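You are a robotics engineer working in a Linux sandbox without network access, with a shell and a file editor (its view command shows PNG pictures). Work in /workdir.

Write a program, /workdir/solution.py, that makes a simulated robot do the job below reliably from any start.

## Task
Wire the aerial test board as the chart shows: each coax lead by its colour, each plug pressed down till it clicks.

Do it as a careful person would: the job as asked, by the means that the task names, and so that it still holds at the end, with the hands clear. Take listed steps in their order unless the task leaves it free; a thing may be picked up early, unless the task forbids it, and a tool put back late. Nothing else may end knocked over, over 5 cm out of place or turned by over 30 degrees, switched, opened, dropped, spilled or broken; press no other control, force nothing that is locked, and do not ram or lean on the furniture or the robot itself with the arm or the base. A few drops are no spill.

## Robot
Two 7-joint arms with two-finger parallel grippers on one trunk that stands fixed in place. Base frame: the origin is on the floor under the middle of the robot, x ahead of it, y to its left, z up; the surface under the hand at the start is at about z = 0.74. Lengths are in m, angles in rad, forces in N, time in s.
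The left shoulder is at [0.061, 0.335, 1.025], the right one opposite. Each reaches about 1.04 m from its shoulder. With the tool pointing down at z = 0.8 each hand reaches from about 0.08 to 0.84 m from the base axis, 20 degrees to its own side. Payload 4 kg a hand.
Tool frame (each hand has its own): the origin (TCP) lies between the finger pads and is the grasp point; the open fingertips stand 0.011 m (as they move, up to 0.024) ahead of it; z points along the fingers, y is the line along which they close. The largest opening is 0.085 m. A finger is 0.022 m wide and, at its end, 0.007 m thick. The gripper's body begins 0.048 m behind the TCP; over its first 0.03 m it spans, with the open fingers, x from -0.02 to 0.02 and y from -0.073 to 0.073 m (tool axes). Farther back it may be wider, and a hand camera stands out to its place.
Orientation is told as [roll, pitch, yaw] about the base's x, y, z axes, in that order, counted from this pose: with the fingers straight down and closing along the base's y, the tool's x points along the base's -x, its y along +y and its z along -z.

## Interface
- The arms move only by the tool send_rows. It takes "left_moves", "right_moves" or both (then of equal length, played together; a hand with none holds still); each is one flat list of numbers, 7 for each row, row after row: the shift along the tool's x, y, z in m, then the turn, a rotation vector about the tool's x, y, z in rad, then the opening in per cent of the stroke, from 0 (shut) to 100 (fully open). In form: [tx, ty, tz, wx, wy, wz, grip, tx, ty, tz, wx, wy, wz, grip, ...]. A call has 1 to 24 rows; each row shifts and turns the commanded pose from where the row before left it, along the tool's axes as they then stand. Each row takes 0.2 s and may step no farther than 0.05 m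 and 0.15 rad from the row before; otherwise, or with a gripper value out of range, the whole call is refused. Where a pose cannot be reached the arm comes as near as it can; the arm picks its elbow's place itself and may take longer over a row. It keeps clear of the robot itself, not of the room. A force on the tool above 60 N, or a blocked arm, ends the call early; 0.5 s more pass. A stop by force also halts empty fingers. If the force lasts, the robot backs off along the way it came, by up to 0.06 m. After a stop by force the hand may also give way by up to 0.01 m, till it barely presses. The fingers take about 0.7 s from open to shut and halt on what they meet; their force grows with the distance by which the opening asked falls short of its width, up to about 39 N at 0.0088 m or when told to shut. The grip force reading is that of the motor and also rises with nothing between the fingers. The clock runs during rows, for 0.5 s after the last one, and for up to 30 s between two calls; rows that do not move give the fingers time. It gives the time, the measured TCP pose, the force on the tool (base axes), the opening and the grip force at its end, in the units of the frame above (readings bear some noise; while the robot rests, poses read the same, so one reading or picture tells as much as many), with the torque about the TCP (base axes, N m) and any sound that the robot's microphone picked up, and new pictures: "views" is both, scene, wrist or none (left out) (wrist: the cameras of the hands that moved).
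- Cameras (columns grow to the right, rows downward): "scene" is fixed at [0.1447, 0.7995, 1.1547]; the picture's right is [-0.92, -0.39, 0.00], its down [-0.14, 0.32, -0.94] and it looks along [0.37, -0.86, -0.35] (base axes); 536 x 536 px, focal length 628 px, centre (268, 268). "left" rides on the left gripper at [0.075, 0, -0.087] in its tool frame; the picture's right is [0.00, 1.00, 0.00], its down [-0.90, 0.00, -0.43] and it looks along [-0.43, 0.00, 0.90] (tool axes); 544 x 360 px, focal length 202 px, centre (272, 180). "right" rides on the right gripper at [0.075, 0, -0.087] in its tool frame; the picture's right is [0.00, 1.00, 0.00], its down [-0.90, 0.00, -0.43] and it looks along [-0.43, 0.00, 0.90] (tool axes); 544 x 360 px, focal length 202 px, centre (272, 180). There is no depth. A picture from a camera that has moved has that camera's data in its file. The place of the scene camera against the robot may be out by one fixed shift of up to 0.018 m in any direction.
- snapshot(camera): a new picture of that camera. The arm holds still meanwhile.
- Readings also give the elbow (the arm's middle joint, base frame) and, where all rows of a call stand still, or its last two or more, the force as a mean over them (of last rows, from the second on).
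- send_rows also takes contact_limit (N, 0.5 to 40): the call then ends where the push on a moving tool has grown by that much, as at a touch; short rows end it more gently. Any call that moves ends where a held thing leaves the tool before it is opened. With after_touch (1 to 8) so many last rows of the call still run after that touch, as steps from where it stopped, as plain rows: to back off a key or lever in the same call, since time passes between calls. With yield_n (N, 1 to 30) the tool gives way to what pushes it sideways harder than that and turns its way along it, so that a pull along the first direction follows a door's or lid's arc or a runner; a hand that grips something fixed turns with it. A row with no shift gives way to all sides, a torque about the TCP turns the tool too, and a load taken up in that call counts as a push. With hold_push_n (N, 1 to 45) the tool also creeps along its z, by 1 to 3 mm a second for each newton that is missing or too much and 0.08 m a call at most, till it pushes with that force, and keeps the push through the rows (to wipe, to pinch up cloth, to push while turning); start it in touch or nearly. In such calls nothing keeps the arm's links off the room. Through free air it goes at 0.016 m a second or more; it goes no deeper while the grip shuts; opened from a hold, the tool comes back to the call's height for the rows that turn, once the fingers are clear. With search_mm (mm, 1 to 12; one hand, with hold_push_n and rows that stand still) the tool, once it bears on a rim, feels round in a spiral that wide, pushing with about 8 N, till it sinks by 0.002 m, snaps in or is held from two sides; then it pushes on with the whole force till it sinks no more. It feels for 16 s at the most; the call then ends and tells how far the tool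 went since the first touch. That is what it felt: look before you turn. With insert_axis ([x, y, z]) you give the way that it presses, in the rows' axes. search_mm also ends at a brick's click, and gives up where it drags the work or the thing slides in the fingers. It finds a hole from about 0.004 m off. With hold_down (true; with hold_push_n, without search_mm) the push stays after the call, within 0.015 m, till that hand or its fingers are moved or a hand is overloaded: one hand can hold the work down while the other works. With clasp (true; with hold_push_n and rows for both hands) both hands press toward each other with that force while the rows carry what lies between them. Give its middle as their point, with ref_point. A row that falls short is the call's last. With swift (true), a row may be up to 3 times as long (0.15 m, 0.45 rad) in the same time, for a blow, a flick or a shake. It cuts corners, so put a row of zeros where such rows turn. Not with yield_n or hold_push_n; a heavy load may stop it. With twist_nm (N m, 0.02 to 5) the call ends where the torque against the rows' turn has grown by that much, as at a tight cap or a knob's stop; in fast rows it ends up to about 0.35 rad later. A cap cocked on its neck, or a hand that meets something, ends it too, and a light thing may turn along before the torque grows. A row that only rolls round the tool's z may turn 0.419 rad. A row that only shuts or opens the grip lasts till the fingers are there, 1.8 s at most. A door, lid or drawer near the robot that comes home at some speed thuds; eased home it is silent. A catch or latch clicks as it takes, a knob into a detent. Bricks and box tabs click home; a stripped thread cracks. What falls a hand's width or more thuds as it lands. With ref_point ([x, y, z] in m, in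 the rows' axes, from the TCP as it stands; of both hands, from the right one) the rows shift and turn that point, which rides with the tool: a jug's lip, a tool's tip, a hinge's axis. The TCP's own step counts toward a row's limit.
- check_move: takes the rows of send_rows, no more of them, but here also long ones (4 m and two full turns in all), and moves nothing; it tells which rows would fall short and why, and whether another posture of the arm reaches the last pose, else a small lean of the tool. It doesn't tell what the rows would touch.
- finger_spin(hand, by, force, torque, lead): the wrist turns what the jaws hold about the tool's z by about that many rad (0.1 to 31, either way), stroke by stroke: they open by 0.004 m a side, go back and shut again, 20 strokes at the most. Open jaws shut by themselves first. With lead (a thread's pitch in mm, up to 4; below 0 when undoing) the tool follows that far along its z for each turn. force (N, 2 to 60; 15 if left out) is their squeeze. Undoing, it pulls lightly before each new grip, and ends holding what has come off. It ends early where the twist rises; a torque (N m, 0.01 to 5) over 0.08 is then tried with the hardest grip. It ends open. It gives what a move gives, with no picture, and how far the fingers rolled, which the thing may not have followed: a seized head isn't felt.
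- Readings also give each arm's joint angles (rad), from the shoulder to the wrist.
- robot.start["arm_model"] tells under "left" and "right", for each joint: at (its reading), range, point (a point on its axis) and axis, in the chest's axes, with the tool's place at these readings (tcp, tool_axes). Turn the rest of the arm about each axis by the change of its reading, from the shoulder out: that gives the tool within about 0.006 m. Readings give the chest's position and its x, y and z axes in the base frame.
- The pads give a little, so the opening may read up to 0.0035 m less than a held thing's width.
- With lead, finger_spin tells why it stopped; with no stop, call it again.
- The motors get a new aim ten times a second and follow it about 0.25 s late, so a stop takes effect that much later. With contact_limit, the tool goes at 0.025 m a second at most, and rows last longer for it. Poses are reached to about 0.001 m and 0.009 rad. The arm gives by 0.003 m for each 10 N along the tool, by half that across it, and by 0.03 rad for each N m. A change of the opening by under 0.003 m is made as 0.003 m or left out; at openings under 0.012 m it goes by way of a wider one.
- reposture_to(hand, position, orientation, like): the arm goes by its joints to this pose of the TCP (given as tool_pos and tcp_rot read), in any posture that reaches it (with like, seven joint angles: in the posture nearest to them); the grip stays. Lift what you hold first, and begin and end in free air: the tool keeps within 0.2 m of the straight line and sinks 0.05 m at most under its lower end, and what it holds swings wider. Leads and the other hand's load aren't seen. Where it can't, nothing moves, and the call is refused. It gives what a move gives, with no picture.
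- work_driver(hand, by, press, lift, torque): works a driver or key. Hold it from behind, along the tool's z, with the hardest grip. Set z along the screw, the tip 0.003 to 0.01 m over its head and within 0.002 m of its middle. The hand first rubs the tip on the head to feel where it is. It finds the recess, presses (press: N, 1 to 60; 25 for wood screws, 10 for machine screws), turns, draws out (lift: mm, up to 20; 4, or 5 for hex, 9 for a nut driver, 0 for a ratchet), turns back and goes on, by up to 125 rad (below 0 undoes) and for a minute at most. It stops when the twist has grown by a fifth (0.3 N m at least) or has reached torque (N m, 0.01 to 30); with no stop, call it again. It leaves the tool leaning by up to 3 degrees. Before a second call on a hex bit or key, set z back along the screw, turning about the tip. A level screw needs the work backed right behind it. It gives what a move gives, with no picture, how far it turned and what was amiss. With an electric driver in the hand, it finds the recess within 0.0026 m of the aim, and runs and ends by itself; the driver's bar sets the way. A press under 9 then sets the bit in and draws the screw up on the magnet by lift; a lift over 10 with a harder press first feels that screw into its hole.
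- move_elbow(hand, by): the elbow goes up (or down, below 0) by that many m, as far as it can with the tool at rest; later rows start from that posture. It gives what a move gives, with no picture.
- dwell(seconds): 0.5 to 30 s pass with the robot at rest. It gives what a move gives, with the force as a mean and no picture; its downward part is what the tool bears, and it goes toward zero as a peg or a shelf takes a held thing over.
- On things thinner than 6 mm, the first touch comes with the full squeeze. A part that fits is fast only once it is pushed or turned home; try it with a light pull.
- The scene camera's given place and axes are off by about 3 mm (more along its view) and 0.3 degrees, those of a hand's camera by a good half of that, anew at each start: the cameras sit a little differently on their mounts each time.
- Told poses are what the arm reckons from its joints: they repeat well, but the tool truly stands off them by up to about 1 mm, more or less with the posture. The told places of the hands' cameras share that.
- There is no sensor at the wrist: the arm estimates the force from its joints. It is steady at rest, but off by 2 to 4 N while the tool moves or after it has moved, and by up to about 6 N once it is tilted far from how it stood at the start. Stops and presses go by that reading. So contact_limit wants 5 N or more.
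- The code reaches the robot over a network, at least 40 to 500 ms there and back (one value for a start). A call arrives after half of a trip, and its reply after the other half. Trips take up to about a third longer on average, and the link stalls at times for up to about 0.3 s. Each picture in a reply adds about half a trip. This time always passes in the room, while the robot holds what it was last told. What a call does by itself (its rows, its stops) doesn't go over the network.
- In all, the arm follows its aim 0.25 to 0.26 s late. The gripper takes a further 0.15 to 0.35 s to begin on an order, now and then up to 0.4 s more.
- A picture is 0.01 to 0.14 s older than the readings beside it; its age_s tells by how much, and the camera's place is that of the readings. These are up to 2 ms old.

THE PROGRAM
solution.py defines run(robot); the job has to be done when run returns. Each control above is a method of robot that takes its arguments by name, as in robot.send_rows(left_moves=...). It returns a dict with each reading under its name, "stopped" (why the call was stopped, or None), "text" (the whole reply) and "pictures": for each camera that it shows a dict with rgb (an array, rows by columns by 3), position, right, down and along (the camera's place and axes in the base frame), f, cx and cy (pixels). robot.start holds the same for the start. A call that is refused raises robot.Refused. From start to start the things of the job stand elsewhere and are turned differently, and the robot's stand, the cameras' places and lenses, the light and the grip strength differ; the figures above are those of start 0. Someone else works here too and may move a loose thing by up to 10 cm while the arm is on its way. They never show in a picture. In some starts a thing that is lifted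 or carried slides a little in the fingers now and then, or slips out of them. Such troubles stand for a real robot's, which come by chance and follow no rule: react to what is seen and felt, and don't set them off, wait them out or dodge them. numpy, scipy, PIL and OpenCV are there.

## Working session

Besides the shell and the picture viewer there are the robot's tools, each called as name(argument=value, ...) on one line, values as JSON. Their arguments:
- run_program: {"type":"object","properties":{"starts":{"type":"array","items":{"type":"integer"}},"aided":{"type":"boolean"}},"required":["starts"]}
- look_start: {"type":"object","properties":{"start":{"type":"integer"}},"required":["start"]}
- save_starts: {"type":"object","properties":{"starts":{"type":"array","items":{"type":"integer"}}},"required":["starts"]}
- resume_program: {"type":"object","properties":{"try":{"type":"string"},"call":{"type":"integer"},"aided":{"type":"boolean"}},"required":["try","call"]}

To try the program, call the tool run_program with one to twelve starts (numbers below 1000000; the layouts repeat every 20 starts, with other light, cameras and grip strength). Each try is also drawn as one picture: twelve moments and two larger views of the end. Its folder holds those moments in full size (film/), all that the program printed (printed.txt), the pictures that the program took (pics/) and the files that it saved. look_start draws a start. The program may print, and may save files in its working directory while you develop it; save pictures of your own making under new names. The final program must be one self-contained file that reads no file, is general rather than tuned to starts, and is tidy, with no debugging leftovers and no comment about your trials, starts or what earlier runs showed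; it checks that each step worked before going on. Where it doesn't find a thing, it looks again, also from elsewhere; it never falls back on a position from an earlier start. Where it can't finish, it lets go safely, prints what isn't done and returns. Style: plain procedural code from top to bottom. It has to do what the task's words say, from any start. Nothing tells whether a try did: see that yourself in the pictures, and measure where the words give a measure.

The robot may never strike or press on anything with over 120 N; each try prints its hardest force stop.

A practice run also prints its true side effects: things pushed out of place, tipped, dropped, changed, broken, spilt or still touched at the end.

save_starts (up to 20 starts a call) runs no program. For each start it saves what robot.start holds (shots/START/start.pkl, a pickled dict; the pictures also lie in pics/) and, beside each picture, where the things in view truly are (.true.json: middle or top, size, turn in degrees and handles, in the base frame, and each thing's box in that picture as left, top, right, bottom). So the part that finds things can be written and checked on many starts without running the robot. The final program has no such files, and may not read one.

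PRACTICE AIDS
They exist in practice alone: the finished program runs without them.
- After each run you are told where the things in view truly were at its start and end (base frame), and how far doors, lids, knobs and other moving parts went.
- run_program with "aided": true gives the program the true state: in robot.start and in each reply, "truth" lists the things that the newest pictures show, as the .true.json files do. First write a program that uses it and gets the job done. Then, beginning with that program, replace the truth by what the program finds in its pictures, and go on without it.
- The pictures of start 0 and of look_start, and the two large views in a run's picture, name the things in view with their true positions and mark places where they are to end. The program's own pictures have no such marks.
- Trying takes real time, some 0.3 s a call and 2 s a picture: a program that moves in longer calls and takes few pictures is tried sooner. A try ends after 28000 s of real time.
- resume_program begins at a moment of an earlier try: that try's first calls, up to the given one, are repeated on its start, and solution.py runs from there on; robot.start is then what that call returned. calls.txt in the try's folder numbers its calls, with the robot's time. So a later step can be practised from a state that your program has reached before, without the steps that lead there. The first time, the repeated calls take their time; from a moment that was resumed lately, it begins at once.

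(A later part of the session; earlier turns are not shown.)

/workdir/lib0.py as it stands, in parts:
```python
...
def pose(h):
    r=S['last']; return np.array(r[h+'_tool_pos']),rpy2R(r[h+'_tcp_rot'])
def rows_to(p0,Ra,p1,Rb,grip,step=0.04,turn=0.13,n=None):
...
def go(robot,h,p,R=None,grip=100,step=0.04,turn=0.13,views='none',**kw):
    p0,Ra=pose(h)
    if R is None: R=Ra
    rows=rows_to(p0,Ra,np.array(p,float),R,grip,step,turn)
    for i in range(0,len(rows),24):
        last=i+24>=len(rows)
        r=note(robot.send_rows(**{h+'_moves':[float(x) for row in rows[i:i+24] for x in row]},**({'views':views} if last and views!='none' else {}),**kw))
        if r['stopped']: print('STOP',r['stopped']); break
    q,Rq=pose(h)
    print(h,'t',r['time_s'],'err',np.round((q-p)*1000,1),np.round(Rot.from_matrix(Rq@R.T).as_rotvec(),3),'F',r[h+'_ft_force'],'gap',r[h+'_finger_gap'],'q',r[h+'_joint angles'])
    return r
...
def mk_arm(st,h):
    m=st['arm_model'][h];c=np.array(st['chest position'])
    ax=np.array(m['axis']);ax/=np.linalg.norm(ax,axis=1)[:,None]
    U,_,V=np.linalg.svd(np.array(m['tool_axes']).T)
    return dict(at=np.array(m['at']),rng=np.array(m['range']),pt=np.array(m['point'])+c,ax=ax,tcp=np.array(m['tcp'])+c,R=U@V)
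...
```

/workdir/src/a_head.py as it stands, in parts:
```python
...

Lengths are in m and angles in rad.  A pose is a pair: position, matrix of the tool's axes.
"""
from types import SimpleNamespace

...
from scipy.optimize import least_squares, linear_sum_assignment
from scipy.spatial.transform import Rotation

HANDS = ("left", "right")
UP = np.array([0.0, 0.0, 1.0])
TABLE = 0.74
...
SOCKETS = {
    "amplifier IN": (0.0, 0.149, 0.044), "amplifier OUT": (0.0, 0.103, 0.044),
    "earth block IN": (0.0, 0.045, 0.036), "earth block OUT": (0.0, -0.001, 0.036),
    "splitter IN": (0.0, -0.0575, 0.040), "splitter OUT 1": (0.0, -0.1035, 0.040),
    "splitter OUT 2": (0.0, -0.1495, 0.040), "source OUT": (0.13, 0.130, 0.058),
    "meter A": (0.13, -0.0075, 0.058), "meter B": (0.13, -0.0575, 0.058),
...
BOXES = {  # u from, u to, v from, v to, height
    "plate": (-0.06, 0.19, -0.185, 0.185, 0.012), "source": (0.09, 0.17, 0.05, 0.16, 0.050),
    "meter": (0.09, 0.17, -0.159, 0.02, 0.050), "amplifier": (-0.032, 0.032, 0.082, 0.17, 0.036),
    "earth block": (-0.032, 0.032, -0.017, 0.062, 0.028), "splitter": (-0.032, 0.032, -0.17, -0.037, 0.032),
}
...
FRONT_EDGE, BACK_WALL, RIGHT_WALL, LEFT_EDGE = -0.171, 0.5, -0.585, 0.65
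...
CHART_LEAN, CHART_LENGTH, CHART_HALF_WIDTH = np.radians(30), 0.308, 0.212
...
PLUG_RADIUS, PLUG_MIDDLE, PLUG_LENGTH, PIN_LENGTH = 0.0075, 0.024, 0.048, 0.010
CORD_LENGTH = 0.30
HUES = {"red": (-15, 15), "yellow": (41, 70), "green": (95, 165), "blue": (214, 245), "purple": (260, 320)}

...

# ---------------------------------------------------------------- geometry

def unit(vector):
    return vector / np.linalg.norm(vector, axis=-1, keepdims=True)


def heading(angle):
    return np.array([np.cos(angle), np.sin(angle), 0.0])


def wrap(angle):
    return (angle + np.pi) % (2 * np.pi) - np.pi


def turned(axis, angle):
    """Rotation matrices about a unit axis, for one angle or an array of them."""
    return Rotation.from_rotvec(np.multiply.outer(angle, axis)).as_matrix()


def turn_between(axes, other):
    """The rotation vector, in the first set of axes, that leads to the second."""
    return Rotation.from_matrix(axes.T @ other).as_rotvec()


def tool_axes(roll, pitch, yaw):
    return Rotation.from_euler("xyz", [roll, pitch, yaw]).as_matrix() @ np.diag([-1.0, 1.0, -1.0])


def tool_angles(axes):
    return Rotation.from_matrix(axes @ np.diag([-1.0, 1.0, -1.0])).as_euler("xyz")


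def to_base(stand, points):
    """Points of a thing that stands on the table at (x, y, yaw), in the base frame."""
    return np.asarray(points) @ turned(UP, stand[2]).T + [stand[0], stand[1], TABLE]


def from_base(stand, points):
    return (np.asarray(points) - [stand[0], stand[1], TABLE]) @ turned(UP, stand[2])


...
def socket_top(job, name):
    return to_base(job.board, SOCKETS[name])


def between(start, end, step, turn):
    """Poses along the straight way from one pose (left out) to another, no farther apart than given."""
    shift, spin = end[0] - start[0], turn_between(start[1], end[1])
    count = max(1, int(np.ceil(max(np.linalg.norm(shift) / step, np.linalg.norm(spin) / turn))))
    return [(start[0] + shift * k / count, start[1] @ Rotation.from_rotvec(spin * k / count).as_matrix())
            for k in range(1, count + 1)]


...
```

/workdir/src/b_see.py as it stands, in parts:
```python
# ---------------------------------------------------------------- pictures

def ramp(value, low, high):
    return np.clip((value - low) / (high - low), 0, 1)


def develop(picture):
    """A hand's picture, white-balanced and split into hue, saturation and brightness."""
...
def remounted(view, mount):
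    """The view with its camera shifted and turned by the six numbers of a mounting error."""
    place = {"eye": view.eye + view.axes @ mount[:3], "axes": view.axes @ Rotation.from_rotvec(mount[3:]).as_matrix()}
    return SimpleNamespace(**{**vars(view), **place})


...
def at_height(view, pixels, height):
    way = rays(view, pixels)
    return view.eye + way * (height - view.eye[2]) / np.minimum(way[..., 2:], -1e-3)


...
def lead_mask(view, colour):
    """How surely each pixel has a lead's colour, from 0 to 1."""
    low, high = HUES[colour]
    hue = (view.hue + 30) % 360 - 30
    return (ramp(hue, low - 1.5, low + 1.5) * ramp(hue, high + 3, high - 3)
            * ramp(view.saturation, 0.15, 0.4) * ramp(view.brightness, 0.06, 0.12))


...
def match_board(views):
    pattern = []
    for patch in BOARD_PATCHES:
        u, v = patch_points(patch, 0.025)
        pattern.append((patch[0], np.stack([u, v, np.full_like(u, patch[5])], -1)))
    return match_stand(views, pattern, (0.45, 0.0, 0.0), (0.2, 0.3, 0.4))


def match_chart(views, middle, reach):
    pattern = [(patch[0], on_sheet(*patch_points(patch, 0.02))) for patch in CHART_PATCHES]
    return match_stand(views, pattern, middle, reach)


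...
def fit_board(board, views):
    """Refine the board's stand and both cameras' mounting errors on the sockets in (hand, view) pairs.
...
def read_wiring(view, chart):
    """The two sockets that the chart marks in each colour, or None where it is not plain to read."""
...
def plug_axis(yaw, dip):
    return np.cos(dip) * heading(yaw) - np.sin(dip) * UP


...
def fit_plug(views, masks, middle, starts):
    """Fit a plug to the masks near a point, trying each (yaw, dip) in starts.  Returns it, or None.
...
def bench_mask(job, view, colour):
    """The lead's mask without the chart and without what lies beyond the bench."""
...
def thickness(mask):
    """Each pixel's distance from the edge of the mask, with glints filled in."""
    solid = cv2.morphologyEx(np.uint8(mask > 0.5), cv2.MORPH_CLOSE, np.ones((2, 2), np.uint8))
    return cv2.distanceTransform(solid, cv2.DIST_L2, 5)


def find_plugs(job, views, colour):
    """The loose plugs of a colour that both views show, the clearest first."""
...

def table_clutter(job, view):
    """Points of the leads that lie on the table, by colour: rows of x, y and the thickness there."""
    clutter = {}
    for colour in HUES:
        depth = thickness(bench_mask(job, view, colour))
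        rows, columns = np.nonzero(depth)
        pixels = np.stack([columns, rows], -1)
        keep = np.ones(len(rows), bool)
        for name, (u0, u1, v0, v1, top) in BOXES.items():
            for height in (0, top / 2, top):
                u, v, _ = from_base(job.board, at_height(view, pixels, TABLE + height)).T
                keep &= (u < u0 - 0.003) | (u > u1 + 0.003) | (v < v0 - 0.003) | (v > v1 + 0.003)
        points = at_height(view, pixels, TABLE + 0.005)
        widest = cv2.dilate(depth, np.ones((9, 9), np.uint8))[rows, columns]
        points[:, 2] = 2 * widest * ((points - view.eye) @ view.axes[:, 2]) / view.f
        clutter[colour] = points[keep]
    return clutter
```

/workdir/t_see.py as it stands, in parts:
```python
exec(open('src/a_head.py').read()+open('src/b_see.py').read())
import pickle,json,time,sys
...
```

View /workdir/v/v.png

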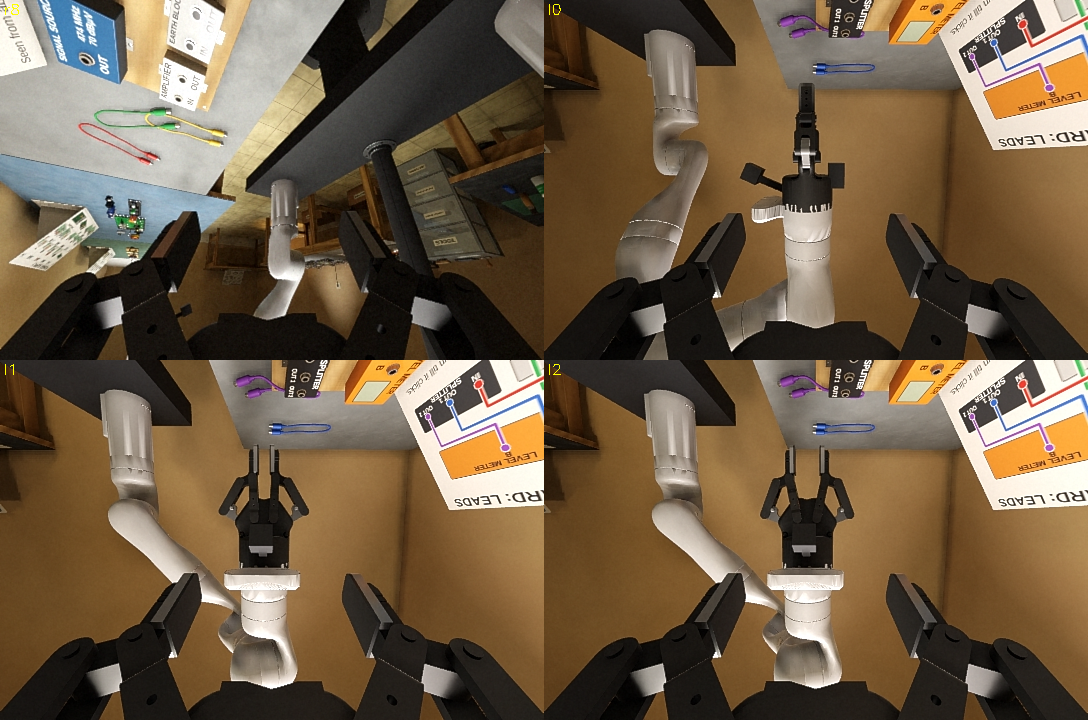

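```bash
cd /workdir; python3 - <<'EOF'
import re
s=open('src/a_head.py').read()
s=s[:s.index('def between(')]
s+='''def pose_of(stance):
    return stance[:3], tool_axes(0, *stance[3:])


def shifted(stance, shift):
    return stance + np.r_[shift, 0, 0]


def route(corners, step=0.03):
    """Stances at even steps along the straight ways from corner to corner."""
    stances = [corners[0]]
    for start, end in zip(corners, corners[1:]):
        length = max(np.linalg.norm(end[:3] - start[:3]), 0.2 * np.linalg.norm(end[3:] - start[3:]))
        stances += list(np.linspace(start, end, 2 + int(length / step))[1:])
    return np.array(stances)


'''
s=s.replace('''Lengths are in m and angles in rad.  A pose is a pair: position, matrix of the tool's axes.''','''Lengths are in m and angles in rad.  A pose is a pair: position, matrix of the tool's axes.
A stance is a pose without roll, as an array: x, y, z, pitch, yaw.  A posture is seven joint
angles.  A step that does not work raises RuntimeError, and the lead is then tried afresh.''')
s=s.replace('from scipy.spatial.transform import Rotation','from scipy.spatial.distance import cdist\nfrom scipy.spatial.transform import Rotation')
s=s.replace('''

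# ---------------------------------------------------------------- geometry''','''
# The hand behind its pads, as balls in the tool frame: x, y, z, radius.
HAND_BALLS = np.array([(x, side * y, z, radius) for x, y, z, radius in (
    (0, 0.026, -0.024, 0.017), (0, 0.038, -0.046, 0.02), (0, 0.05, -0.068, 0.022), (0, 0, -0.085, 0.04),
    (0, 0, -0.125, 0.04), (0.085, 0, -0.1, 0.023), (-0.04, 0.015, -0.103, 0.024), (0.063, 0.027, -0.161, 0.029),
    (0, 0, -0.18, 0.05), (0, 0, -0.24, 0.05), (0, 0, -0.31, 0.055)) for side in ((1, -1) if y else (1,))])
FINGER_CORNER = np.array([-0.011, 0.0, 0.0238])
STROKE = 0.085
TRUNK_BALLS = np.array([(-0.03, 0, z, 0.05) for z in np.arange(0.78, 1.6, 0.08)]
                       + [(0.06, y, z, 0.055) for y in (0.33, -0.33) for z in np.arange(0.78, 1.04, 0.06)])
REST = {"left": np.array([0.28, 0.40, 1.17, 0, 0]), "right": np.array([0.28, -0.36, 1.17, 0, 0])}


# ---------------------------------------------------------------- geometry''')
open('src/a_head.py','w').write(s)
s=open('src/b_see.py').read().rstrip()+'\n\n\n'
open('src/b_see.py','w').write(s)
EOF
cat > src/c_arm.py <<'EOF'
# ---------------------------------------------------------------- the arms and the room around them

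def arm_model(start, hand):
    """An arm as three links that stand in line when all its joints read zero."""
    model = start["arm_model"][hand]
    points = np.vstack([model["point"], model["tcp"]]) + start["chest position"]
    axes = unit(np.vstack([model["axis"], model["tool_axes"]]))
    for joint in reversed(range(7)):
        undo = turned(axes[joint], -model["at"][joint])
        points[joint + 1:] = points[joint] + (points[joint + 1:] - points[joint]) @ undo.T
        axes[joint + 1:] = axes[joint + 1:] @ undo.T
    upper, fore, last = np.diff(points[1::2, 2])
    return SimpleNamespace(shoulder=np.r_[points[0, :2], points[1, 2]], upper=upper, fore=fore, last=last,
                           signs=np.rint(axes[:7, 1] + axes[:7, 2]), limits=np.array(model["range"]),
                           tool=Rotation.from_matrix(axes[7:].T).as_matrix())


def arm_places(arm, postures):
    """Elbows, wrists, tool positions and tool axes for an array of postures."""
    angles = postures * arm.signs
    upper = Rotation.from_euler("ZYZ", angles[:, :3]).as_matrix()
    fore = upper @ turned(LEFT, angles[:, 3])
    axes = fore @ Rotation.from_euler("ZYZ", angles[:, 4:]).as_matrix() @ arm.tool
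    elbows = arm.shoulder + arm.upper * upper[..., 2]
    wrists = elbows + arm.fore * fore[..., 2]
    return elbows, wrists, wrists + arm.last * axes[..., 2], axes


def ball_joint_angles(turns):
    """Both sets of angles about z, y and z that make up each of the rotation matrices."""
    angles = np.stack([np.arctan2(turns[:, 1, 2], turns[:, 0, 2]), np.arccos(np.clip(turns[:, 2, 2], -1, 1)),
                       np.arctan2(turns[:, 2, 1], -turns[:, 2, 0])], 1)
    return angles, angles * [1, -1, 1] + [np.pi, 0, np.pi]


def arm_postures(arm, pose):
    """Postures that give a pose, whatever the joint limits, with the elbow at steps round its circle."""
    span = pose[0] - arm.last * pose[1][:, 2] - arm.shoulder
    cos = (span @ span - arm.upper ** 2 - arm.fore ** 2) / (2 * arm.upper * arm.fore)
    bend = np.arccos(np.clip(cos, -1, 1))
    lead = np.arctan2(arm.fore * np.sin(bend), arm.upper + arm.fore * np.cos(bend))
    along = unit(span)
    outward = turned(along, np.linspace(-1.9, 1.9, 39)) @ unit(UP - along * along[2])
    x, z = np.sin(lead) * along - np.cos(lead) * outward, np.cos(lead) * along + np.sin(lead) * outward
    upper = np.stack([x, np.cross(z, x), z], -1)
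    wrist = (upper @ turned(LEFT, bend)).transpose(0, 2, 1) @ pose[1] @ arm.tool.T
    return wrap(arm.signs * np.vstack([np.c_[first, np.full(len(first), bend), last]
                                       for first in ball_joint_angles(upper) for last in ball_joint_angles(wrist)]))


def finger_balls(gap):
    """The pads at an opening, as balls in the tool frame."""
    return np.array([(end * x, side * (gap / 2 + radius), z, radius) for end in (1, -1) for side in (1, -1)
                     for x, z, radius in ((0.0075, 0.0203, 0.0035), (0.006, 0.011, 0.005), (0.004, -0.002, 0.0075))])


def carried(balls, positions, axes):
    """Balls of the tool frame in the base frame, for one pose or an array of them."""
    centres = positions[..., None, :] + balls[:, :3] @ np.swapaxes(axes, -1, -2)
    return np.concatenate([centres, np.broadcast_to(balls[:, 3:], centres[..., :1].shape)], -1)


def link_balls(arm, postures):
    elbows, wrists = arm_places(arm, postures)[:2]
    centres = np.concatenate([np.linspace(elbows, arm.shoulder, 5, axis=1)[:, :2], np.linspace(elbows, wrists, 5, axis=1)[:, 1:4]], 1)
    return np.concatenate([centres, np.full(centres[..., :1].shape, 0.06)], -1)


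def arm_balls(arm, postures):
    """The whole arm with its open hand, for an array of postures."""
    hand = np.vstack([HAND_BALLS, finger_balls(STROKE), [(0, side * 0.055, -0.03, 0.02) for side in (1, -1)]])
    return np.concatenate([link_balls(arm, postures), carried(hand, *arm_places(arm, postures)[2:])], 1)


def ball_gaps(balls, others):
    """For each ball, the distance to the nearest of the others."""
    gaps = (cdist(balls[..., :3].reshape(-1, 3), others[:, :3]) - others[:, 3]).min(1, initial=1.0)
    return gaps.reshape(balls.shape[:-1]) - balls[..., 3]


def clearance(job, hand, balls):
    """For each set of balls, the least distance from anything solid; the other arm is at its rest."""
    u, v, z = np.moveaxis(from_base(job.board, balls[..., :3]), -1, 0)
    gaps = [z, BACK_WALL - u, v - RIGHT_WALL, np.maximum(LEFT_EDGE - v, z - 0.3)]
    for u0, u1, v0, v1, top in BOXES.values():
        gaps.append(np.sqrt((u - u.clip(u0, u1)) ** 2 + (v - v.clip(v0, v1)) ** 2 + (z - top).clip(0) ** 2))
    x, y, _ = np.moveaxis(from_base(job.chart, balls[..., :3]), -1, 0)
    gaps.append(np.max([z * np.sin(CHART_LEAN) - x * np.cos(CHART_LEAN), np.abs(y) - CHART_HALF_WIDTH,
                        z - CHART_LENGTH * np.cos(CHART_LEAN)], 0))
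    standing = [(*(socket_top(job, name) + height * UP), PLUG_RADIUS) for name in job.seated for height in (0.006, 0.02, 0.034)]
    others = np.vstack([TRUNK_BALLS, job.idle["left" if hand == "right" else "right"]] + standing)
    return np.minimum(np.min(gaps, 0) - balls[..., 3], ball_gaps(balls, others)).min(-1)


def cord_clearance(job, balls):
    """For each set of balls, the least distance from the arches that the cords of wired leads stand in."""
    arches = [np.zeros((0, 4))]
    for ends in job.wiring.values():
        if all(name in job.seated for name in ends):
            first, last = (socket_top(job, name) + 0.04 * UP for name in ends)
            angle = np.linspace(0, np.pi, 15)[:, None]
            centres = first + (last - first) * (1 - np.cos(angle)) / 2 + 0.105 * np.sin(angle) * UP
            arches.append(np.c_[centres, 0.003 + 0.017 * np.sin(angle)])
    return ball_gaps(balls, np.vstack(arches)).min(-1)


def free_postures(job, hand, stance):
    """The postures for a stance that keep off the joint limits and the room, and what each costs."""
    arm = job.arms[hand]
    postures = arm_postures(arm, pose_of(stance))
    slack = np.minimum(postures - arm.limits[:, 0], arm.limits[:, 1] - postures).min(1)
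    postures, slack = postures[slack > 0.1], slack[slack > 0.1]
    if len(postures) == 0:
        return postures, slack
    gaps = clearance(job, hand, link_balls(arm, postures))
    costs = ramp(slack, 0.45, 0.1) ** 2 + ramp(gaps, 0.12, 0.03) ** 2 + ramp(np.abs(postures[:, [1, 5]]), 0.35, 0).sum(1) ** 2
    return postures[gaps > 0.03], costs[gaps > 0.03]


def route_postures(job, hand, stances, unbroken):
    """The cheapest run of postures through the stances, with no leap in it; or None.

    If unbroken, the arm is at the first stance already; else it has yet to travel there."""
    layers, parents = [joints(job, hand)[None]], []
    totals = np.zeros(1)
    for stance in stances:
        postures, costs = free_postures(job, hand, stance)
        if len(postures) == 0:
            return None
        leaps = cdist(postures, layers[-1], "chebyshev")
        if parents or unbroken:
            sums = totals + cdist(postures, layers[-1], "sqeuclidean") * 4 + np.where(leaps > 0.6, np.inf, 0)
        else:
            sums = totals + leaps
        totals = sums.min(1) + 0.3 * costs
        if np.isinf(totals.min()):
            return None
        layers.append(postures)
        parents.append(sums.argmin(1))
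    index, run = totals.argmin(), []
    for postures, parent in zip(layers[::-1], parents[::-1]):
        run.append(postures[index])
        index = parent[index]
    return np.array(run[::-1])


# ---------------------------------------------------------------- moving

def joints(job, hand):
    return np.array(job.reply[hand + "_joint angles"])


def measured_pose(job, hand):
    return np.array(job.reply[hand + "_tool_pos"]), tool_axes(*job.reply[hand + "_tcp_rot"])


def heard(job, sound):
    return any(line.startswith("heard") and sound in line for line in job.reply["text"].splitlines())


def take_note(job, hand, reply, aim):
    """Keep a call's reply and the pose that the hand is now commanded to."""
    job.reply = reply
    job.aims[hand] = measured_pose(job, hand) if reply["stopped"] else aim
    job.in_doubt |= heard(job, "pop")


def move(job, hand, stance, gap, still=0, step=0.025, **options):
    """Go a short, straight way with the fingers asked to this gap, then stand for some rows."""
    (position, axes), aim = job.aims[hand], pose_of(stance)
    shift, spin = aim[0] - position, turn_between(axes, aim[1])
    count = 1 + int(max(np.linalg.norm(shift) / step, np.linalg.norm(spin) / 0.12))
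    rows = []
    for _ in range(count):
        rows.append([*(axes.T @ shift / count), *(spin / count), 100 * gap / STROKE])
        axes = axes @ Rotation.from_rotvec(spin / count).as_matrix()
    rows += [[0] * 6 + [100 * gap / STROKE]] * still
    for first in range(0, len(rows), 24):
        moves = {hand + "_moves": np.ravel(rows[first:first + 24]).tolist()}
        take_note(job, hand, job.robot.send_rows(**moves, **options), aim)
        if job.reply["stopped"]:
            return False
    return True


def set_fingers(job, hand, gap, rows=3):
    moves = {hand + "_moves": [0, 0, 0, 0, 0, 0, 100 * gap / STROKE] * rows}
    take_note(job, hand, job.robot.send_rows(**moves), job.aims[hand])
    return job.reply[hand + "_finger_gap"]


def swing(job, hand, pose, posture):
    """Go to a pose by the joints."""
    try:
        reply = job.robot.reposture_to(hand=hand, position=pose[0].tolist(), orientation=tool_angles(pose[1]).tolist(),
                                       like=posture.tolist())
    except job.robot.Refused as refusal:
        raise RuntimeError(f"the {hand} arm refused a move: {refusal}")
    take_note(job, hand, reply, pose)
    if reply["stopped"]:
        raise RuntimeError(f"the {hand} arm was stopped: {reply['stopped']}")


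def joint_line(start, end, step):
    return np.linspace(start, end, 2 + int(np.abs(end - start).max() / step))


def travel(job, hand, stance, posture):
    """Take an empty hand to a stance, round whatever is in the way."""
    arm, start = job.arms[hand], joints(job, hand)

    def gaps(postures):
        balls = arm_balls(arm, postures)
        elbows, _, positions, _ = arm_places(arm, postures)
        own = np.linalg.norm(np.linspace(arm.shoulder, elbows, 5) - positions, axis=2).min(0) - 0.15
        return np.min([clearance(job, hand, balls), cord_clearance(job, balls), own], 0)

    chance = np.random.default_rng(0)
    ways = [np.array([start, posture])]
    for spread in np.linspace(0.15, 1.0, 300):
        middle = np.linspace(start, posture, chance.integers(3, 5))
        middle[1:-1] += chance.normal(0, spread, 7) + chance.normal(0, spread / 3, middle[1:-1].shape)
        middle[1:-1] = middle[1:-1].clip(arm.limits[:, 0] + 0.15, arm.limits[:, 1] - 0.15)
        ways.append(middle)
    ends = gaps(ways[0])
    for way in sorted(ways, key=lambda way: np.abs(np.diff(way, axis=0)).max(1).sum() + 0.3 * len(way)):
        line = np.vstack([joint_line(first, last, 0.06) for first, last in zip(way, way[1:])])
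        from_ends = cdist(arm_places(arm, line)[2], arm_places(arm, ways[0])[2])
        if np.all(gaps(line) > np.minimum(0.04, (ends - 0.005 + 0.15 * from_ends).min(1))):
            break
    else:
        raise RuntimeError(f"the {hand} arm has no free way")
    stops = np.vstack([joint_line(first, last, 1.1)[1:] for first, last in zip(way, way[1:])])
    for stop, position, axes in zip(stops[:-1], *arm_places(arm, stops)[2:]):
        swing(job, hand, (position, axes), stop)
    swing(job, hand, pose_of(stance), posture)


def go_to(job, hand, stance):
    postures, costs = free_postures(job, hand, stance)
    if len(postures) == 0:
        raise RuntimeError(f"the {hand} arm does not reach")
    leaps = np.abs(postures - joints(job, hand))
    travel(job, hand, stance, postures[(leaps.max(1) + 0.2 * leaps.sum(1) + 1.5 * costs).argmin()])


def follow(job, hand, corners):
    """Carry the hand from the first corner, where it is, along the others, in as few swings as keep near them."""
    arm, stances = job.arms[hand], route(corners)
    postures = route_postures(job, hand, stances, True)
    if postures is None:
        raise RuntimeError(f"the {hand} arm cannot follow the way")
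    marks = np.array([(0, 0, 0.02, 0), (0.08, 0, -0.1, 0), (0, 0.07, -0.07, 0)])
    track = np.array([carried(marks, *pose_of(stance)).ravel() for stance in route(corners, 0.006)])

    def keeps_near(posture):
        places = arm_places(arm, joint_line(joints(job, hand), posture, 0.05))[2:]
        strays = cdist(carried(marks, *places).reshape(len(places[0]), -1), track).min(1)
        return strays.max() < 0.035 and np.abs(posture - joints(job, hand)).max() < 1.2

    index = 0
    while index < len(stances) - 1:
        index += 1
        while index < len(stances) - 1 and keeps_near(postures[index + 1]):
            index += 1
        swing(job, hand, pose_of(stances[index]), postures[index])


def rest(job, hand):
    """Bring a hand up to its own side, out of the other's way."""
    if np.linalg.norm(measured_pose(job, hand)[0] - REST[hand][:3]) > 0.01:
        go_to(job, hand, REST[hand])
    job.idle[hand] = arm_balls(job.arms[hand], joints(job, hand)[None])[0]


def take_turn(job, hand):
    rest(job, "left" if hand == "right" else "right")


def snapshot(job, hand):
    return develop(job.robot.snapshot(camera=hand)["pictures"][hand])


def look(job, hand, eye, pitch=0.0, yaw=0.0):
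    """A view from this place of the camera, or from above it where the hand has no room there."""
    take_turn(job, hand)
    for rise in (0, 0.03, 0.06, 0.1, 0.15):
        axes = tool_axes(0, pitch, yaw)
        stance = np.r_[eye + rise * UP - axes @ CAMERA, pitch, yaw]
        balls = carried(np.vstack([HAND_BALLS, finger_balls(STROKE)]), stance[:3], axes)
        if clearance(job, hand, balls) > 0.03 and cord_clearance(job, balls) > 0.01:
            break
    else:
        raise RuntimeError(f"the {hand} hand has no room to look")
    go_to(job, hand, stance)
    return snapshot(job, hand)


EOF
sed -i 's/^UP = np.array(\[0.0, 0.0, 1.0\])/AHEAD, LEFT, UP = np.eye(3)/; s/^FINGER_CORNER = .*/FINGER_CORNER, CAMERA = np.array([-0.011, 0.0, 0.0238]), np.array([0.075, 0.0, -0.087])/' src/a_head.py
grep -h "heard\|search\|felt" runs/00[4-8]_start0/*.txt | cut -c1-330 | head -14
```

```text
time_s: 51.4 | heard: snap p[0.4584, -0.0283, 0.8041] F[-5.3, 2.2, 14.5] gap0.0147 
    time_s: 41.3 | the left tool went since the first touch: [-0.0014, 0.001, -0.0165] | heard: snap | stopped in row 10 (left hand): it sank and bears again, or is held from two sides; the commanded pose is now the measured one p[0.4571, -0.0272, 0.7953] F[-4.1, 1.2, 1.0] gap0.0147 [([0.47, -0.04, 0.79], -135.0, 0)]
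   out time_s: 44.6 | heard: pop p[0.4576, -0.027, 0.8251] F[-0.3, -0.9, -0.5] gap0.0147 [([0.47, -0.039, 0.817], -135.0, 10)]
    time_s: 70.5 | the left tool went since the first touch: [0.0001, 0.0001, -0.0096] | heard: snap | stopped in row 10 (left hand): it sank and bears again, or is held from two sides; the commanded pose is now the measured one p[0.4592, -0.0288, 0.796] F[-2.8, -1.1, 0.0] gap0.0147 [([0.47, -0.04, 0.791], -134.0, 1)]
   out time_s: 73.7 | heard: pop p[0.4593, -0.0284, 0.8263] F[-2.1, -1.0, -2.0] gap0.0147 [([0.47, -0.039, 0.82], -134.0, 4)]
    time_s: 98.0 | the left tool went since the first touch: [-0.0003, 0.0007, -0.0098] | heard: snap | stopped in row 10 (left hand): it sank and bears again, or is held from two sides; the commanded pose is now the measured one p[0.4586, -0.029, 0.7959] F[-1.2, -1.5, -0.9] gap0.0147 [([0.469, -0.039, 0.791], -132.0, 3)]
   out time_s: 101.1 | heard: pop p[0.4594, -0.0287, 0.8261] F[-2.0, 0.7, -1.7] gap0.0147 [([0.47, -0.039, 0.82], -132.0, 1)]
   2nd time_s: 127.6 | heard: snap p[0.4584, -0.0286, 0.7957] F[-13.3, 8.8, 30.2] gap0.0147 [([0.469, -0.039, 0.792], -131.0, 3)]
   out time_s: 130.8 | heard: pop p[0.4609, -0.0306, 0.8103] F[-1.6, 1.0, -2.8] gap0.0147 [([0.471, -0.041, 0.805], -131.0, 2)]
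```

```bash
cd /workdir; python3 - <<'EOF'
s=open('src/c_arm.py').read()
s=s.replace('''def heard(job, sound):
    return any(line.startswith("heard") and sound in line for line in job.reply["text"].splitlines())
''','''def listen(job, reply):
    """Count the clicks of plugs that go home and the pops of plugs that come out."""
    sounds = " ".join(line for line in reply["text"].splitlines() if line.startswith("heard"))
    job.clicks += sounds.count("snap")
    job.pops += sounds.count("pop")
''').replace('''    job.in_doubt |= heard(job, "pop")''','''    listen(job, reply)''')
s=s.replace('''    return develop(job.robot.snapshot(camera=hand)["pictures"][hand])''','''    reply = job.robot.snapshot(camera=hand)
    listen(job, reply)
    return remounted(develop(reply["pictures"][hand]), job.mounts[hand])''')
open('src/c_arm.py','w').write(s)
s=open('src/a_head.py').read()
s=s.replace('''CORD_LENGTH = 0.30
''','''GRIP_BACK, GRIP_DEPTH = 0.029, 0.0063  # the pads' lowest corner: behind the tip and under the axis
LEANS = np.radians([45, 38, 31])  # of the hand, from square to the plug toward its cord
HANG_HEIGHT, HANG_AHEAD = 0.23, 0.055  # how far a hanging plug's tip is under and ahead of a held one's
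LANDING_RADIUS = 0.25  # from a lead's first socket to where its second plug is set down
''')
open('src/a_head.py','w').write(s)
EOF
cat > src/d_job.py <<'EOF'
# ---------------------------------------------------------------- finding the board, the chart and the plugs

def side_of(job, point):
    return "left" if point[1] > 0 else "right"


def find_board(job):
    """Find the board, then measure it and the cameras' mounts on its sockets."""
    views = [(hand, develop(job.robot.start["pictures"][hand])) for hand in HANDS]
    board, score = match_board([view for _, view in views])
    for eye in ((0.4, 0.05, 1.15), (0.4, -0.15, 1.15), (0.4, 0.25, 1.15)):
        if score < 0.55:
            hand = side_of(job, eye)
            views.append((hand, look(job, hand, np.array(eye))))
            board, score = match_board([views[-1][1]])
    if score < 0.55:
        raise RuntimeError("the board was not found")
    job.board, job.chart = board, np.r_[to_base(board, (0.2, 0, 0))[:2], board[2]]
    for hand in HANDS:
        for turn in (0, 1, -1, 0.5, -0.5):
            yaw = board[2] + 0.85 * turn
            views.append((hand, look(job, hand, to_base(board, (0.05, 0, 0.26)) - 0.03 * heading(yaw), 0, yaw)))
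            if turn not in (0, 1):
                job.board, mounts, counts = fit_board(board, views)
                if counts[hand] >= 18:
                    break
        if counts[hand] < 8:
            raise RuntimeError("the sockets were not found")
    job.mounts = mounts
    job.views = [remounted(view, mounts[hand]) for hand, view in views]


def read_chart(job):
    """Find where the chart stands and which sockets each lead joins."""
    middle = to_base(job.board, (0.25, 0, 0))
    for u, v, height in ((0.03, 0, 0.29), (0, -0.08, 0.33), (0, 0.08, 0.33), (0.07, 0, 0.26)):
        view = look(job, "right", to_base(job.board, (u, v, height)), -0.72, job.board[2])
        chart, score = match_chart([view], (*middle[:2], job.board[2]), (0.12, 0.25, 0.4))
        wiring = read_wiring(view, chart) if score > 0.5 else None
        if wiring:
            job.chart = chart
            job.wiring = {colour: sorted(ends, key=lambda name: (SOCKETS[name][0], -abs(SOCKETS[name][1])))
                          for colour, ends in wiring.items()}
            return
    raise RuntimeError("the chart could not be read")


def plug_spots(job, views, colour):
    """Places on the table where the views show something as thick as a plug in this colour, the newest first."""
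    spots = []
    for view in views[::-1]:
        points = table_clutter(job, view, colour)
        points = points[(points[:, 2] > 0.011) & (points[:, 2] < 0.03)]
        if len(points) > 12:
            spots.append(np.r_[np.median(points[:, :2], 0), TABLE])
    return spots


def survey(job, colour, hint):
    """Look for a lead's loose plugs, first where it is thought to be.  Returns them and the views."""
    bench = [to_base(job.board, (u, v, 0)) for u, v in ((0, 0.35), (0, -0.33), (-0.08, 0), (0.1, 0), (0.15, 0.4), (0.15, -0.35),
                                                       (-0.15, 0.3), (-0.15, -0.3))]
    spots, visited = hint + plug_spots(job, job.views, colour)[:2] + bench, []
    while spots and len(visited) < 10:
        spot = spots.pop(0)
        if any(np.linalg.norm(spot - other) < 0.05 for other in visited):
            continue
        visited.append(spot)
        u, v, _ = from_base(job.board, spot)
        middle = to_base(job.board, (max(u - 0.02, -0.13), np.clip(v, RIGHT_WALL + 0.19, LEFT_EDGE - 0.1), 0.27))
        hand = side_of(job, middle)
        views = [look(job, hand, middle + aside * LEFT) for aside in (0.055, -0.055)]
        job.views = job.views[-9:] + views
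        plugs = find_plugs(job, views, colour)
        if plugs:
            return plugs, views
        spots = plug_spots(job, views, colour)[:1] + spots
    raise RuntimeError("no loose plug was found")


# ---------------------------------------------------------------- planning

def holding(lean, tip, dip, yaw):
    """The stance that puts a held plug's tip at a point, dipped by an angle and pointing against the yaw."""
    axis = plug_axis(yaw + np.pi, dip)
    corner = tip - GRIP_BACK * axis + GRIP_DEPTH * plug_axis(yaw + np.pi, dip + np.pi / 2)
    return np.r_[corner - tool_axes(0, lean - dip, yaw) @ FINGER_CORNER, lean - dip, yaw]


def grasp_stance(plug, lean):
    return holding(lean, plug.middle + PLUG_MIDDLE * plug.axis, -np.arcsin(plug.axis[2]), np.arctan2(-plug.axis[1], -plug.axis[0]))


def over_socket(job, name, lean, yaw, height, back=0.0):
    return holding(lean, socket_top(job, name) + height * UP - back * heading(yaw), np.pi / 2, yaw)


def stance_cost(job, hand, stance, gap):
    """How tight a stance is for the hand and the arm; infinite where it cannot be taken."""
    body, fingers = carried(HAND_BALLS, *pose_of(stance)), carried(finger_balls(gap), *pose_of(stance))
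    room = clearance(job, hand, body)
    if room < 0.003 or clearance(job, hand, fingers) < 0.0005:
        return np.inf
    costs = free_postures(job, hand, stance)[1]
    pressed = max(0, -cord_clearance(job, np.vstack([body, fingers])))
    return 2 * ramp(room, 0.025, 0.003) + 80 * pressed + costs.min(initial=np.inf) + ramp(len(costs), 16, 0)


def finger_room(plug, colour, clutter):
    """How far the table is free of leads beside the place where a plug is gripped."""
    room, ahead = 1.0, unit(plug.axis * [1, 1, 0])
    for other, points in clutter.items():
        offsets = points - (plug.middle - (GRIP_BACK - PLUG_MIDDLE) * plug.axis)
        along, beside = np.abs(offsets @ ahead), np.abs(offsets @ np.cross(UP, ahead))
        room = beside[(along < 0.011) & (beside > (0.013 if other == colour else 0.008))].min(initial=room)
    return room


def choose_landing(job, colour, clutter):
    """A free place of the table for the second plug of a lead, from where a hand can fetch it."""
    first, second = (socket_top(job, name) * [1, 1, 0] + TABLE * UP for name in job.wiring[colour])
    others = np.vstack([points[:, :2] for other, points in clutter.items() if other != colour] + [(9, 9)])
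    standing = np.array([socket_top(job, name)[:2] for name in job.seated] + [(9, 9)])
    options = []
    for angle in np.radians(np.arange(0, 360, 6)):
        way = first + np.outer(np.linspace(0, LANDING_RADIUS, 26), heading(angle))
        place = way[-8:]
        u, v, _ = from_base(job.board, place).T
        edge = min((u - FRONT_EDGE).min(), (LEFT_EDGE - v).min())
        room = clearance(job, "left", np.c_[place + 0.05 * UP, np.zeros(8)])
        plate = np.maximum(BOXES["plate"][0] - u, np.abs(v) - BOXES["plate"][3]).min()
        if edge < 0.035 or room < 0.049 or plate < 0:
            continue
        plug = SimpleNamespace(middle=way[-5] + PLUG_RADIUS * UP, axis=heading(angle))
        fetch = min(stance_cost(job, hand, grasp_stance(plug, lean), 0.03) for hand in HANDS for lean in LEANS)
        cost = (fetch + 3 * ramp(edge, 0.08, 0.035) + 2 * ramp(plate, 0.04, 0) + 2 * ramp(cdist(place[:, :2], others).min(), 0.05, 0)
                + 2 * ramp(cdist(way[:, :2], standing).min(), 0.04, 0) + 4 * np.linalg.norm(way[-1] - second))
        options.append((cost, angle))
    if not options or np.isinf(min(options)[0]):
        raise RuntimeError("there is no free place for the second plug")
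    return first + LANDING_RADIUS * heading(min(options)[1])


def carry_corners(job, plan):
    """The way of a held plug from just over where it lay to just before its socket."""
    lean, grasp = plan.lean, grasp_stance(plan.plug, plan.lean)
    yaw = grasp[4] + wrap(plan.yaw - grasp[4])
    lifted, arrived = shifted(grasp, 0.04 * UP), over_socket(job, plan.socket, lean, yaw, 0.035, 0.05)
    if plan.landing is not None:
        raised = np.r_[plan.plug.middle[:2], TABLE + HANG_HEIGHT + 0.08]
        hanging = plan.landing - HANG_AHEAD * heading(yaw) + HANG_HEIGHT * UP
        return [lifted, holding(lean, raised, lean, grasp[4]), holding(lean, hanging + 0.08 * UP, np.pi / 2, yaw),
                holding(lean, hanging - 0.01 * UP, np.pi / 2, yaw), shifted(arrived, 0.04 * UP), arrived]
    anchor = socket_top(job, plan.anchor)
    start, end = (unit((stance[:3] - anchor) * [1, 1, 0]) for stance in (lifted, arrived))
    past = anchor + (0.13 if start @ end > 0 else 0.09) * unit(start + end)
    past[2] = TABLE + 0.12
    return [lifted, holding(lean, past, 1.2 * lean, (grasp[4] + yaw) / 2), arrived]


def choose_plan(job, colour, plugs, clutter, chance):
    """Choose the plug, the hand, its lean and the side from which it comes to the socket."""
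    socket, other = sorted(job.wiring[colour], key=lambda name: name in job.seated)
    landing = None if other in job.seated else choose_landing(job, colour, clutter)
    cord = unit(((socket_top(job, other) if landing is None else landing) - socket_top(job, socket)) * [1, 1, 0])
    yaws, options = np.radians(np.arange(-135, 136, 15)), []
    for hand in HANDS:
        for lean in LEANS:
            seats = [stance_cost(job, hand, over_socket(job, socket, lean, yaw, -PIN_LENGTH - 0.002), 0.03)
                     + stance_cost(job, hand, over_socket(job, socket, lean, yaw, 0.035, 0.05), 0.015) / 2
                     + 2 * ramp(-heading(yaw) @ cord, 0.2, 1) for yaw in yaws]
            for plug in plugs:
                grasp, room = grasp_stance(plug, lean), finger_room(plug, colour, clutter)
                gap = np.clip(2 * (room - 0.009), 0.023, 0.032)
                cost = (stance_cost(job, hand, grasp, gap) + 4 * ramp(room, 0.024, 0.014) + 5 * (1 - plug.score)
                        + 2 * abs(plug.axis[2]) + chance())
                options += [SimpleNamespace(cost=cost + seat + 0.5 * abs(wrap(yaw - grasp[4])) + chance(), hand=hand, lean=lean,
                                            plug=plug, gap=gap, socket=socket, anchor=other, yaw=yaw, landing=landing)
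                            for yaw, seat in zip(yaws, seats) if np.isfinite(cost + seat)]
    for plan in sorted(options, key=lambda plan: plan.cost)[:60]:
        grasp, corners = grasp_stance(plan.plug, plan.lean), carry_corners(job, plan)
        body = np.array([carried(HAND_BALLS, *pose_of(stance)) for stance in route(corners)])
        if clearance(job, plan.hand, body).min() < 0.015:
            continue
        plan.hover = shifted(grasp, 0.07 * UP)
        seat = over_socket(job, socket, plan.lean, corners[-1][4], -PIN_LENGTH)
        postures = route_postures(job, plan.hand, route([plan.hover, grasp] + corners + [seat], 0.04), False)
        if postures is not None:
            plan.posture = postures[0]
            return plan
    raise RuntimeError("no hand can bring the plug to its socket")


# ---------------------------------------------------------------- handling

def holds_plug(job, hand):
    return abs(job.reply[hand + "_finger_gap"] - 2 * PLUG_RADIUS) < 0.0015


def aimed_stance(job, hand):
    return np.r_[job.aims[hand][0], tool_angles(job.aims[hand][1])[1:]]


def let_go(job, hand, gap):
    """Open a little, draw back along the fingers and upward, then open wide."""
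    set_fingers(job, hand, gap, 5)
    back = shifted(aimed_stance(job, hand), -0.045 * job.aims[hand][1][:, 2])
    move(job, hand, back, gap, step=0.015)
    move(job, hand, shifted(back, 0.06 * UP - 0.04 * job.aims[hand][1][:, 2]), gap)
    set_fingers(job, hand, STROKE)


def pick_up(job, colour, plan, views):
    """Hover over the plug, see that it still lies there, and grip it."""
    hand = plan.hand
    take_turn(job, hand)
    travel(job, hand, plan.hover, plan.posture)
    views = views + [snapshot(job, hand)]
    job.views.append(views[-1])
    axis = plan.plug.axis
    plug = fit_plug(views, [lead_mask(view, colour) for view in views], plan.plug.middle,
                    [(np.arctan2(axis[1], axis[0]), -np.arcsin(axis[2]))])
    if not plug or plug.score < 0.6 or np.linalg.norm(plug.middle - plan.plug.middle) > 0.006:
        raise RuntimeError("the plug no longer lies where it was seen")
    plan.plug = plug
    grasp = grasp_stance(plug, plan.lean)
    move(job, hand, shifted(grasp, 0.02 * UP), plan.gap, still=4)
    if move(job, hand, grasp, plan.gap, contact_limit=10):
        set_fingers(job, hand, 0, 6)
    if not holds_plug(job, hand):
        let_go(job, hand, plan.gap)
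        raise RuntimeError("the plug was not gripped cleanly")
    move(job, hand, shifted(grasp, 0.04 * UP), 0, step=0.012)


def press_home(job, plan):
    """Feel the held plug into its socket and push till it clicks."""
    hand, clicks = plan.hand, job.clicks
    for width in (3, 5, 7):
        if not holds_plug(job, hand):
            break
        move(job, hand, over_socket(job, plan.socket, plan.lean, plan.yaw, 0.02), 0, step=0.015)
        move(job, hand, over_socket(job, plan.socket, plan.lean, plan.yaw, 0.004), 0, step=0.008, contact_limit=8)
        down = -UP @ job.aims[hand][1]
        reply = job.robot.send_rows(**{hand + "_moves": [0] * 70}, hold_push_n=30, search_mm=width, insert_axis=down.tolist())
        take_note(job, hand, reply, None)
        job.aims[hand] = measured_pose(job, hand)
        if job.clicks > clicks:
            return True
        move(job, hand, shifted(aimed_stance(job, hand), 0.02 * UP), 0, step=0.008)
    return False


def put_back(job, plan, corners):
    """Lay a held plug down where it was taken from."""
    here = aimed_stance(job, plan.hand)
    nearest = np.argmin([np.linalg.norm(corner[:3] - here[:3]) for corner in corners])
    here[4] = corners[nearest][4] + wrap(here[4] - corners[nearest][4])
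    follow(job, plan.hand, [here] + corners[nearest::-1])
    move(job, plan.hand, shifted(corners[0], -0.037 * UP), 0, contact_limit=8)


def seat_one_plug(job, colour, chance):
    """Find a loose plug of a lead, bring it to a free socket of that lead and press it home."""
    plugs, views = survey(job, colour, job.hints.pop(colour, []))
    clutter = {other: table_clutter(job, views[1], other) for other in HUES}
    plan = choose_plan(job, colour, plugs, clutter, chance)
    pick_up(job, colour, plan, views)
    corners = carry_corners(job, plan)
    try:
        follow(job, plan.hand, corners)
        if not press_home(job, plan):
            raise RuntimeError("the plug did not click")
        job.seated.add(plan.socket)
        if plan.landing is not None:
            job.hints[colour] = [plan.landing]
    except RuntimeError:
        if holds_plug(job, plan.hand):
            put_back(job, plan, corners)
        raise
    finally:
        let_go(job, plan.hand, 0.03)


def wire_lead(job, colour):
    dice = np.random.default_rng(0)
    failures = 0
    while failures < 5 and not job.seated.issuperset(job.wiring[colour]):
        try:
            seat_one_plug(job, colour, lambda: failures * dice.random())
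        except RuntimeError as trouble:
            failures += 1
            print(f"{colour} lead: {trouble}")


def lead_order(job):
    """Leads to the back row come before those that arch along the front row, and inner ones before outer ones."""
    def rank(colour):
        first, second = (SOCKETS[name] for name in job.wiring[colour])
        return -second[0], first[1] > 0, abs(first[1])
    return sorted(job.wiring, key=rank)


def run(robot):
    job = SimpleNamespace(robot=robot, reply=robot.start, clicks=0, pops=0, seated=set(), wiring={}, hints={}, views=[],
                          arms={hand: arm_model(robot.start, hand) for hand in HANDS},
                          mounts={hand: np.zeros(6) for hand in HANDS},
                          board=np.array([0.45, 0.0, 0.0]), chart=np.array([0.65, 0.0, 0.0]))
    job.aims = {hand: measured_pose(job, hand) for hand in HANDS}
    job.idle = {hand: arm_balls(job.arms[hand], joints(job, hand)[None])[0] for hand in HANDS}
    find_board(job)
    read_chart(job)
    for colour in lead_order(job):
        wire_lead(job, colour)
    for hand in HANDS:
        rest(job, hand)
    print("seated:", len(job.seated))
EOF
python3 - <<'EOF'
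s=open('/workdir/src/b_see.py').read()
s=s[:s.index('def table_clutter')]+'''def table_clutter(job, view, colour):
    """Points of a lead that lie on the table, as rows of x, y and the lead's thickness there."""
    depth = thickness(bench_mask(job, view, colour))
    rows, columns = np.nonzero(depth)
    pixels = np.stack([columns, rows], -1)
    keep = np.ones(len(rows), bool)
    for u0, u1, v0, v1, top in BOXES.values():
        for height in (0, top / 2, top):
            u, v, _ = from_base(job.board, at_height(view, pixels, TABLE + height)).T
            keep &= (u < u0 - 0.003) | (u > u1 + 0.003) | (v < v0 - 0.003) | (v > v1 + 0.003)
    points = at_height(view, pixels, TABLE + 0.005)
    widest = cv2.dilate(depth, np.ones((9, 9), np.uint8))[rows, columns]
    points[:, 2] = 2 * widest * ((points - view.eye) @ view.axes[:, 2]) / view.f
    return points[keep]


'''
open('/workdir/src/b_see.py','w').write(s)
EOF
cat > build.sh <<'EOF'
#!/bin/bash
# build.sh [dev files...] -> solution.py
cd /workdir; cat src/a_head.py src/b_see.py src/c_arm.py src/d_job.py > core.py; cat core.py "$@" > solution.py; python3 -c "import ast;ast.parse(open('/workdir/solution.py').read())"
EOF
chmod +x build.sh; ./build.sh
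cat > t_arm.py <<'EOF'
from core import *
import core,pickle,time,json,sys
np.set_printoptions(precision=3,suppress=True,linewidth=170)
s=pickle.load(open('shots/0/start.pkl','rb'))
for h in HANDS:
    a=arm_model(s,h);print(a.shoulder,a.upper,a.fore,a.last,a.signs,a.tool.round(2).tolist())
    q=np.array(s[h+'_joint angles']);e,w,p,R=arm_places(a,q[None]);print(e,s[h+'_elbow'],p,s[h+'_tool_pos'],tool_angles(R[0]))
    Q=arm_postures(a,(p[0],R[0]));print(np.abs(Q-q).max(1).min(),np.abs(arm_places(a,Q)[2]-p).max(),np.abs(arm_places(a,Q)[3]-R).max())
b=np.array([.471,-.0855,0])
for f in ('r5','r6'):
    v=develop(pickle.load(open(f'runs/009_start0/{f}.pkl','rb'))['pic']);t=time.time()
    c,sc=match_chart([v],(b[0]+.25,b[1],0),(0.12,.25,.4));print(c,sc,read_wiring(v,c),time.time()-t)
EOF
python3 t_arm.py
```

```text
[0.06  0.33  1.025] 0.4206916563359828 0.3143764684136021 0.30950002143264865 [-1.  1.  1.  1.  1.  1.  1.] [[-1.0, 0.0, -0.0], [-0.0, -1.0, 0.0], [-0.0, 0.0, 1.0]]
[[0.187 0.317 1.425]] [0.185, 0.323, 1.427] [[0.444 0.138 1.087]] [0.4383, 0.1389, 1.0887] [ 0.    -0.001 -0.   ]
0.0073538999164046714 6.661338147750939e-16 2.2205002593589374e-15
[ 0.06  -0.33   1.025] 0.42082689405743845 0.3143213218644778 0.30950045715921704 [ 1.  1. -1.  1. -1.  1. -1.] [[-1.0, 0.0, 0.0], [-0.0, -1.0, 0.0], [0.0, 0.0, 1.0]]
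[[ 0.269 -0.377  1.387]] [0.263, -0.3839, 1.389] [[ 0.519 -0.19   1.039]] [0.5098, -0.1911, 1.0438] [ 0.    -0.002 -0.002]
0.00459330664496338 6.38378239159465e-16 1.7154246773065651e-15
[ 0.688 -0.071 -0.03 ] 0.9947909132308255 {'red': ['amplifier OUT', 'splitter IN'], 'yellow': ['earth block IN', 'source OUT'], 'green': ['amplifier IN', 'earth block OUT'], 'blue': ['meter A', 'splitter OUT 1'], 'purple': ['meter B', 'splitter OUT 2']} 0.2722809314727783
[ 0.685 -0.07  -0.03 ] 0.9821279994377399 {'red': ['amplifier OUT', 'splitter IN'], 'yellow': ['earth block IN', 'source OUT'], 'green': ['amplifier IN', 'earth block OUT'], 'blue': ['meter A', 'splitter OUT 1'], 'purple': ['meter B', 'splitter OUT 2']} 0.275256872177124
```

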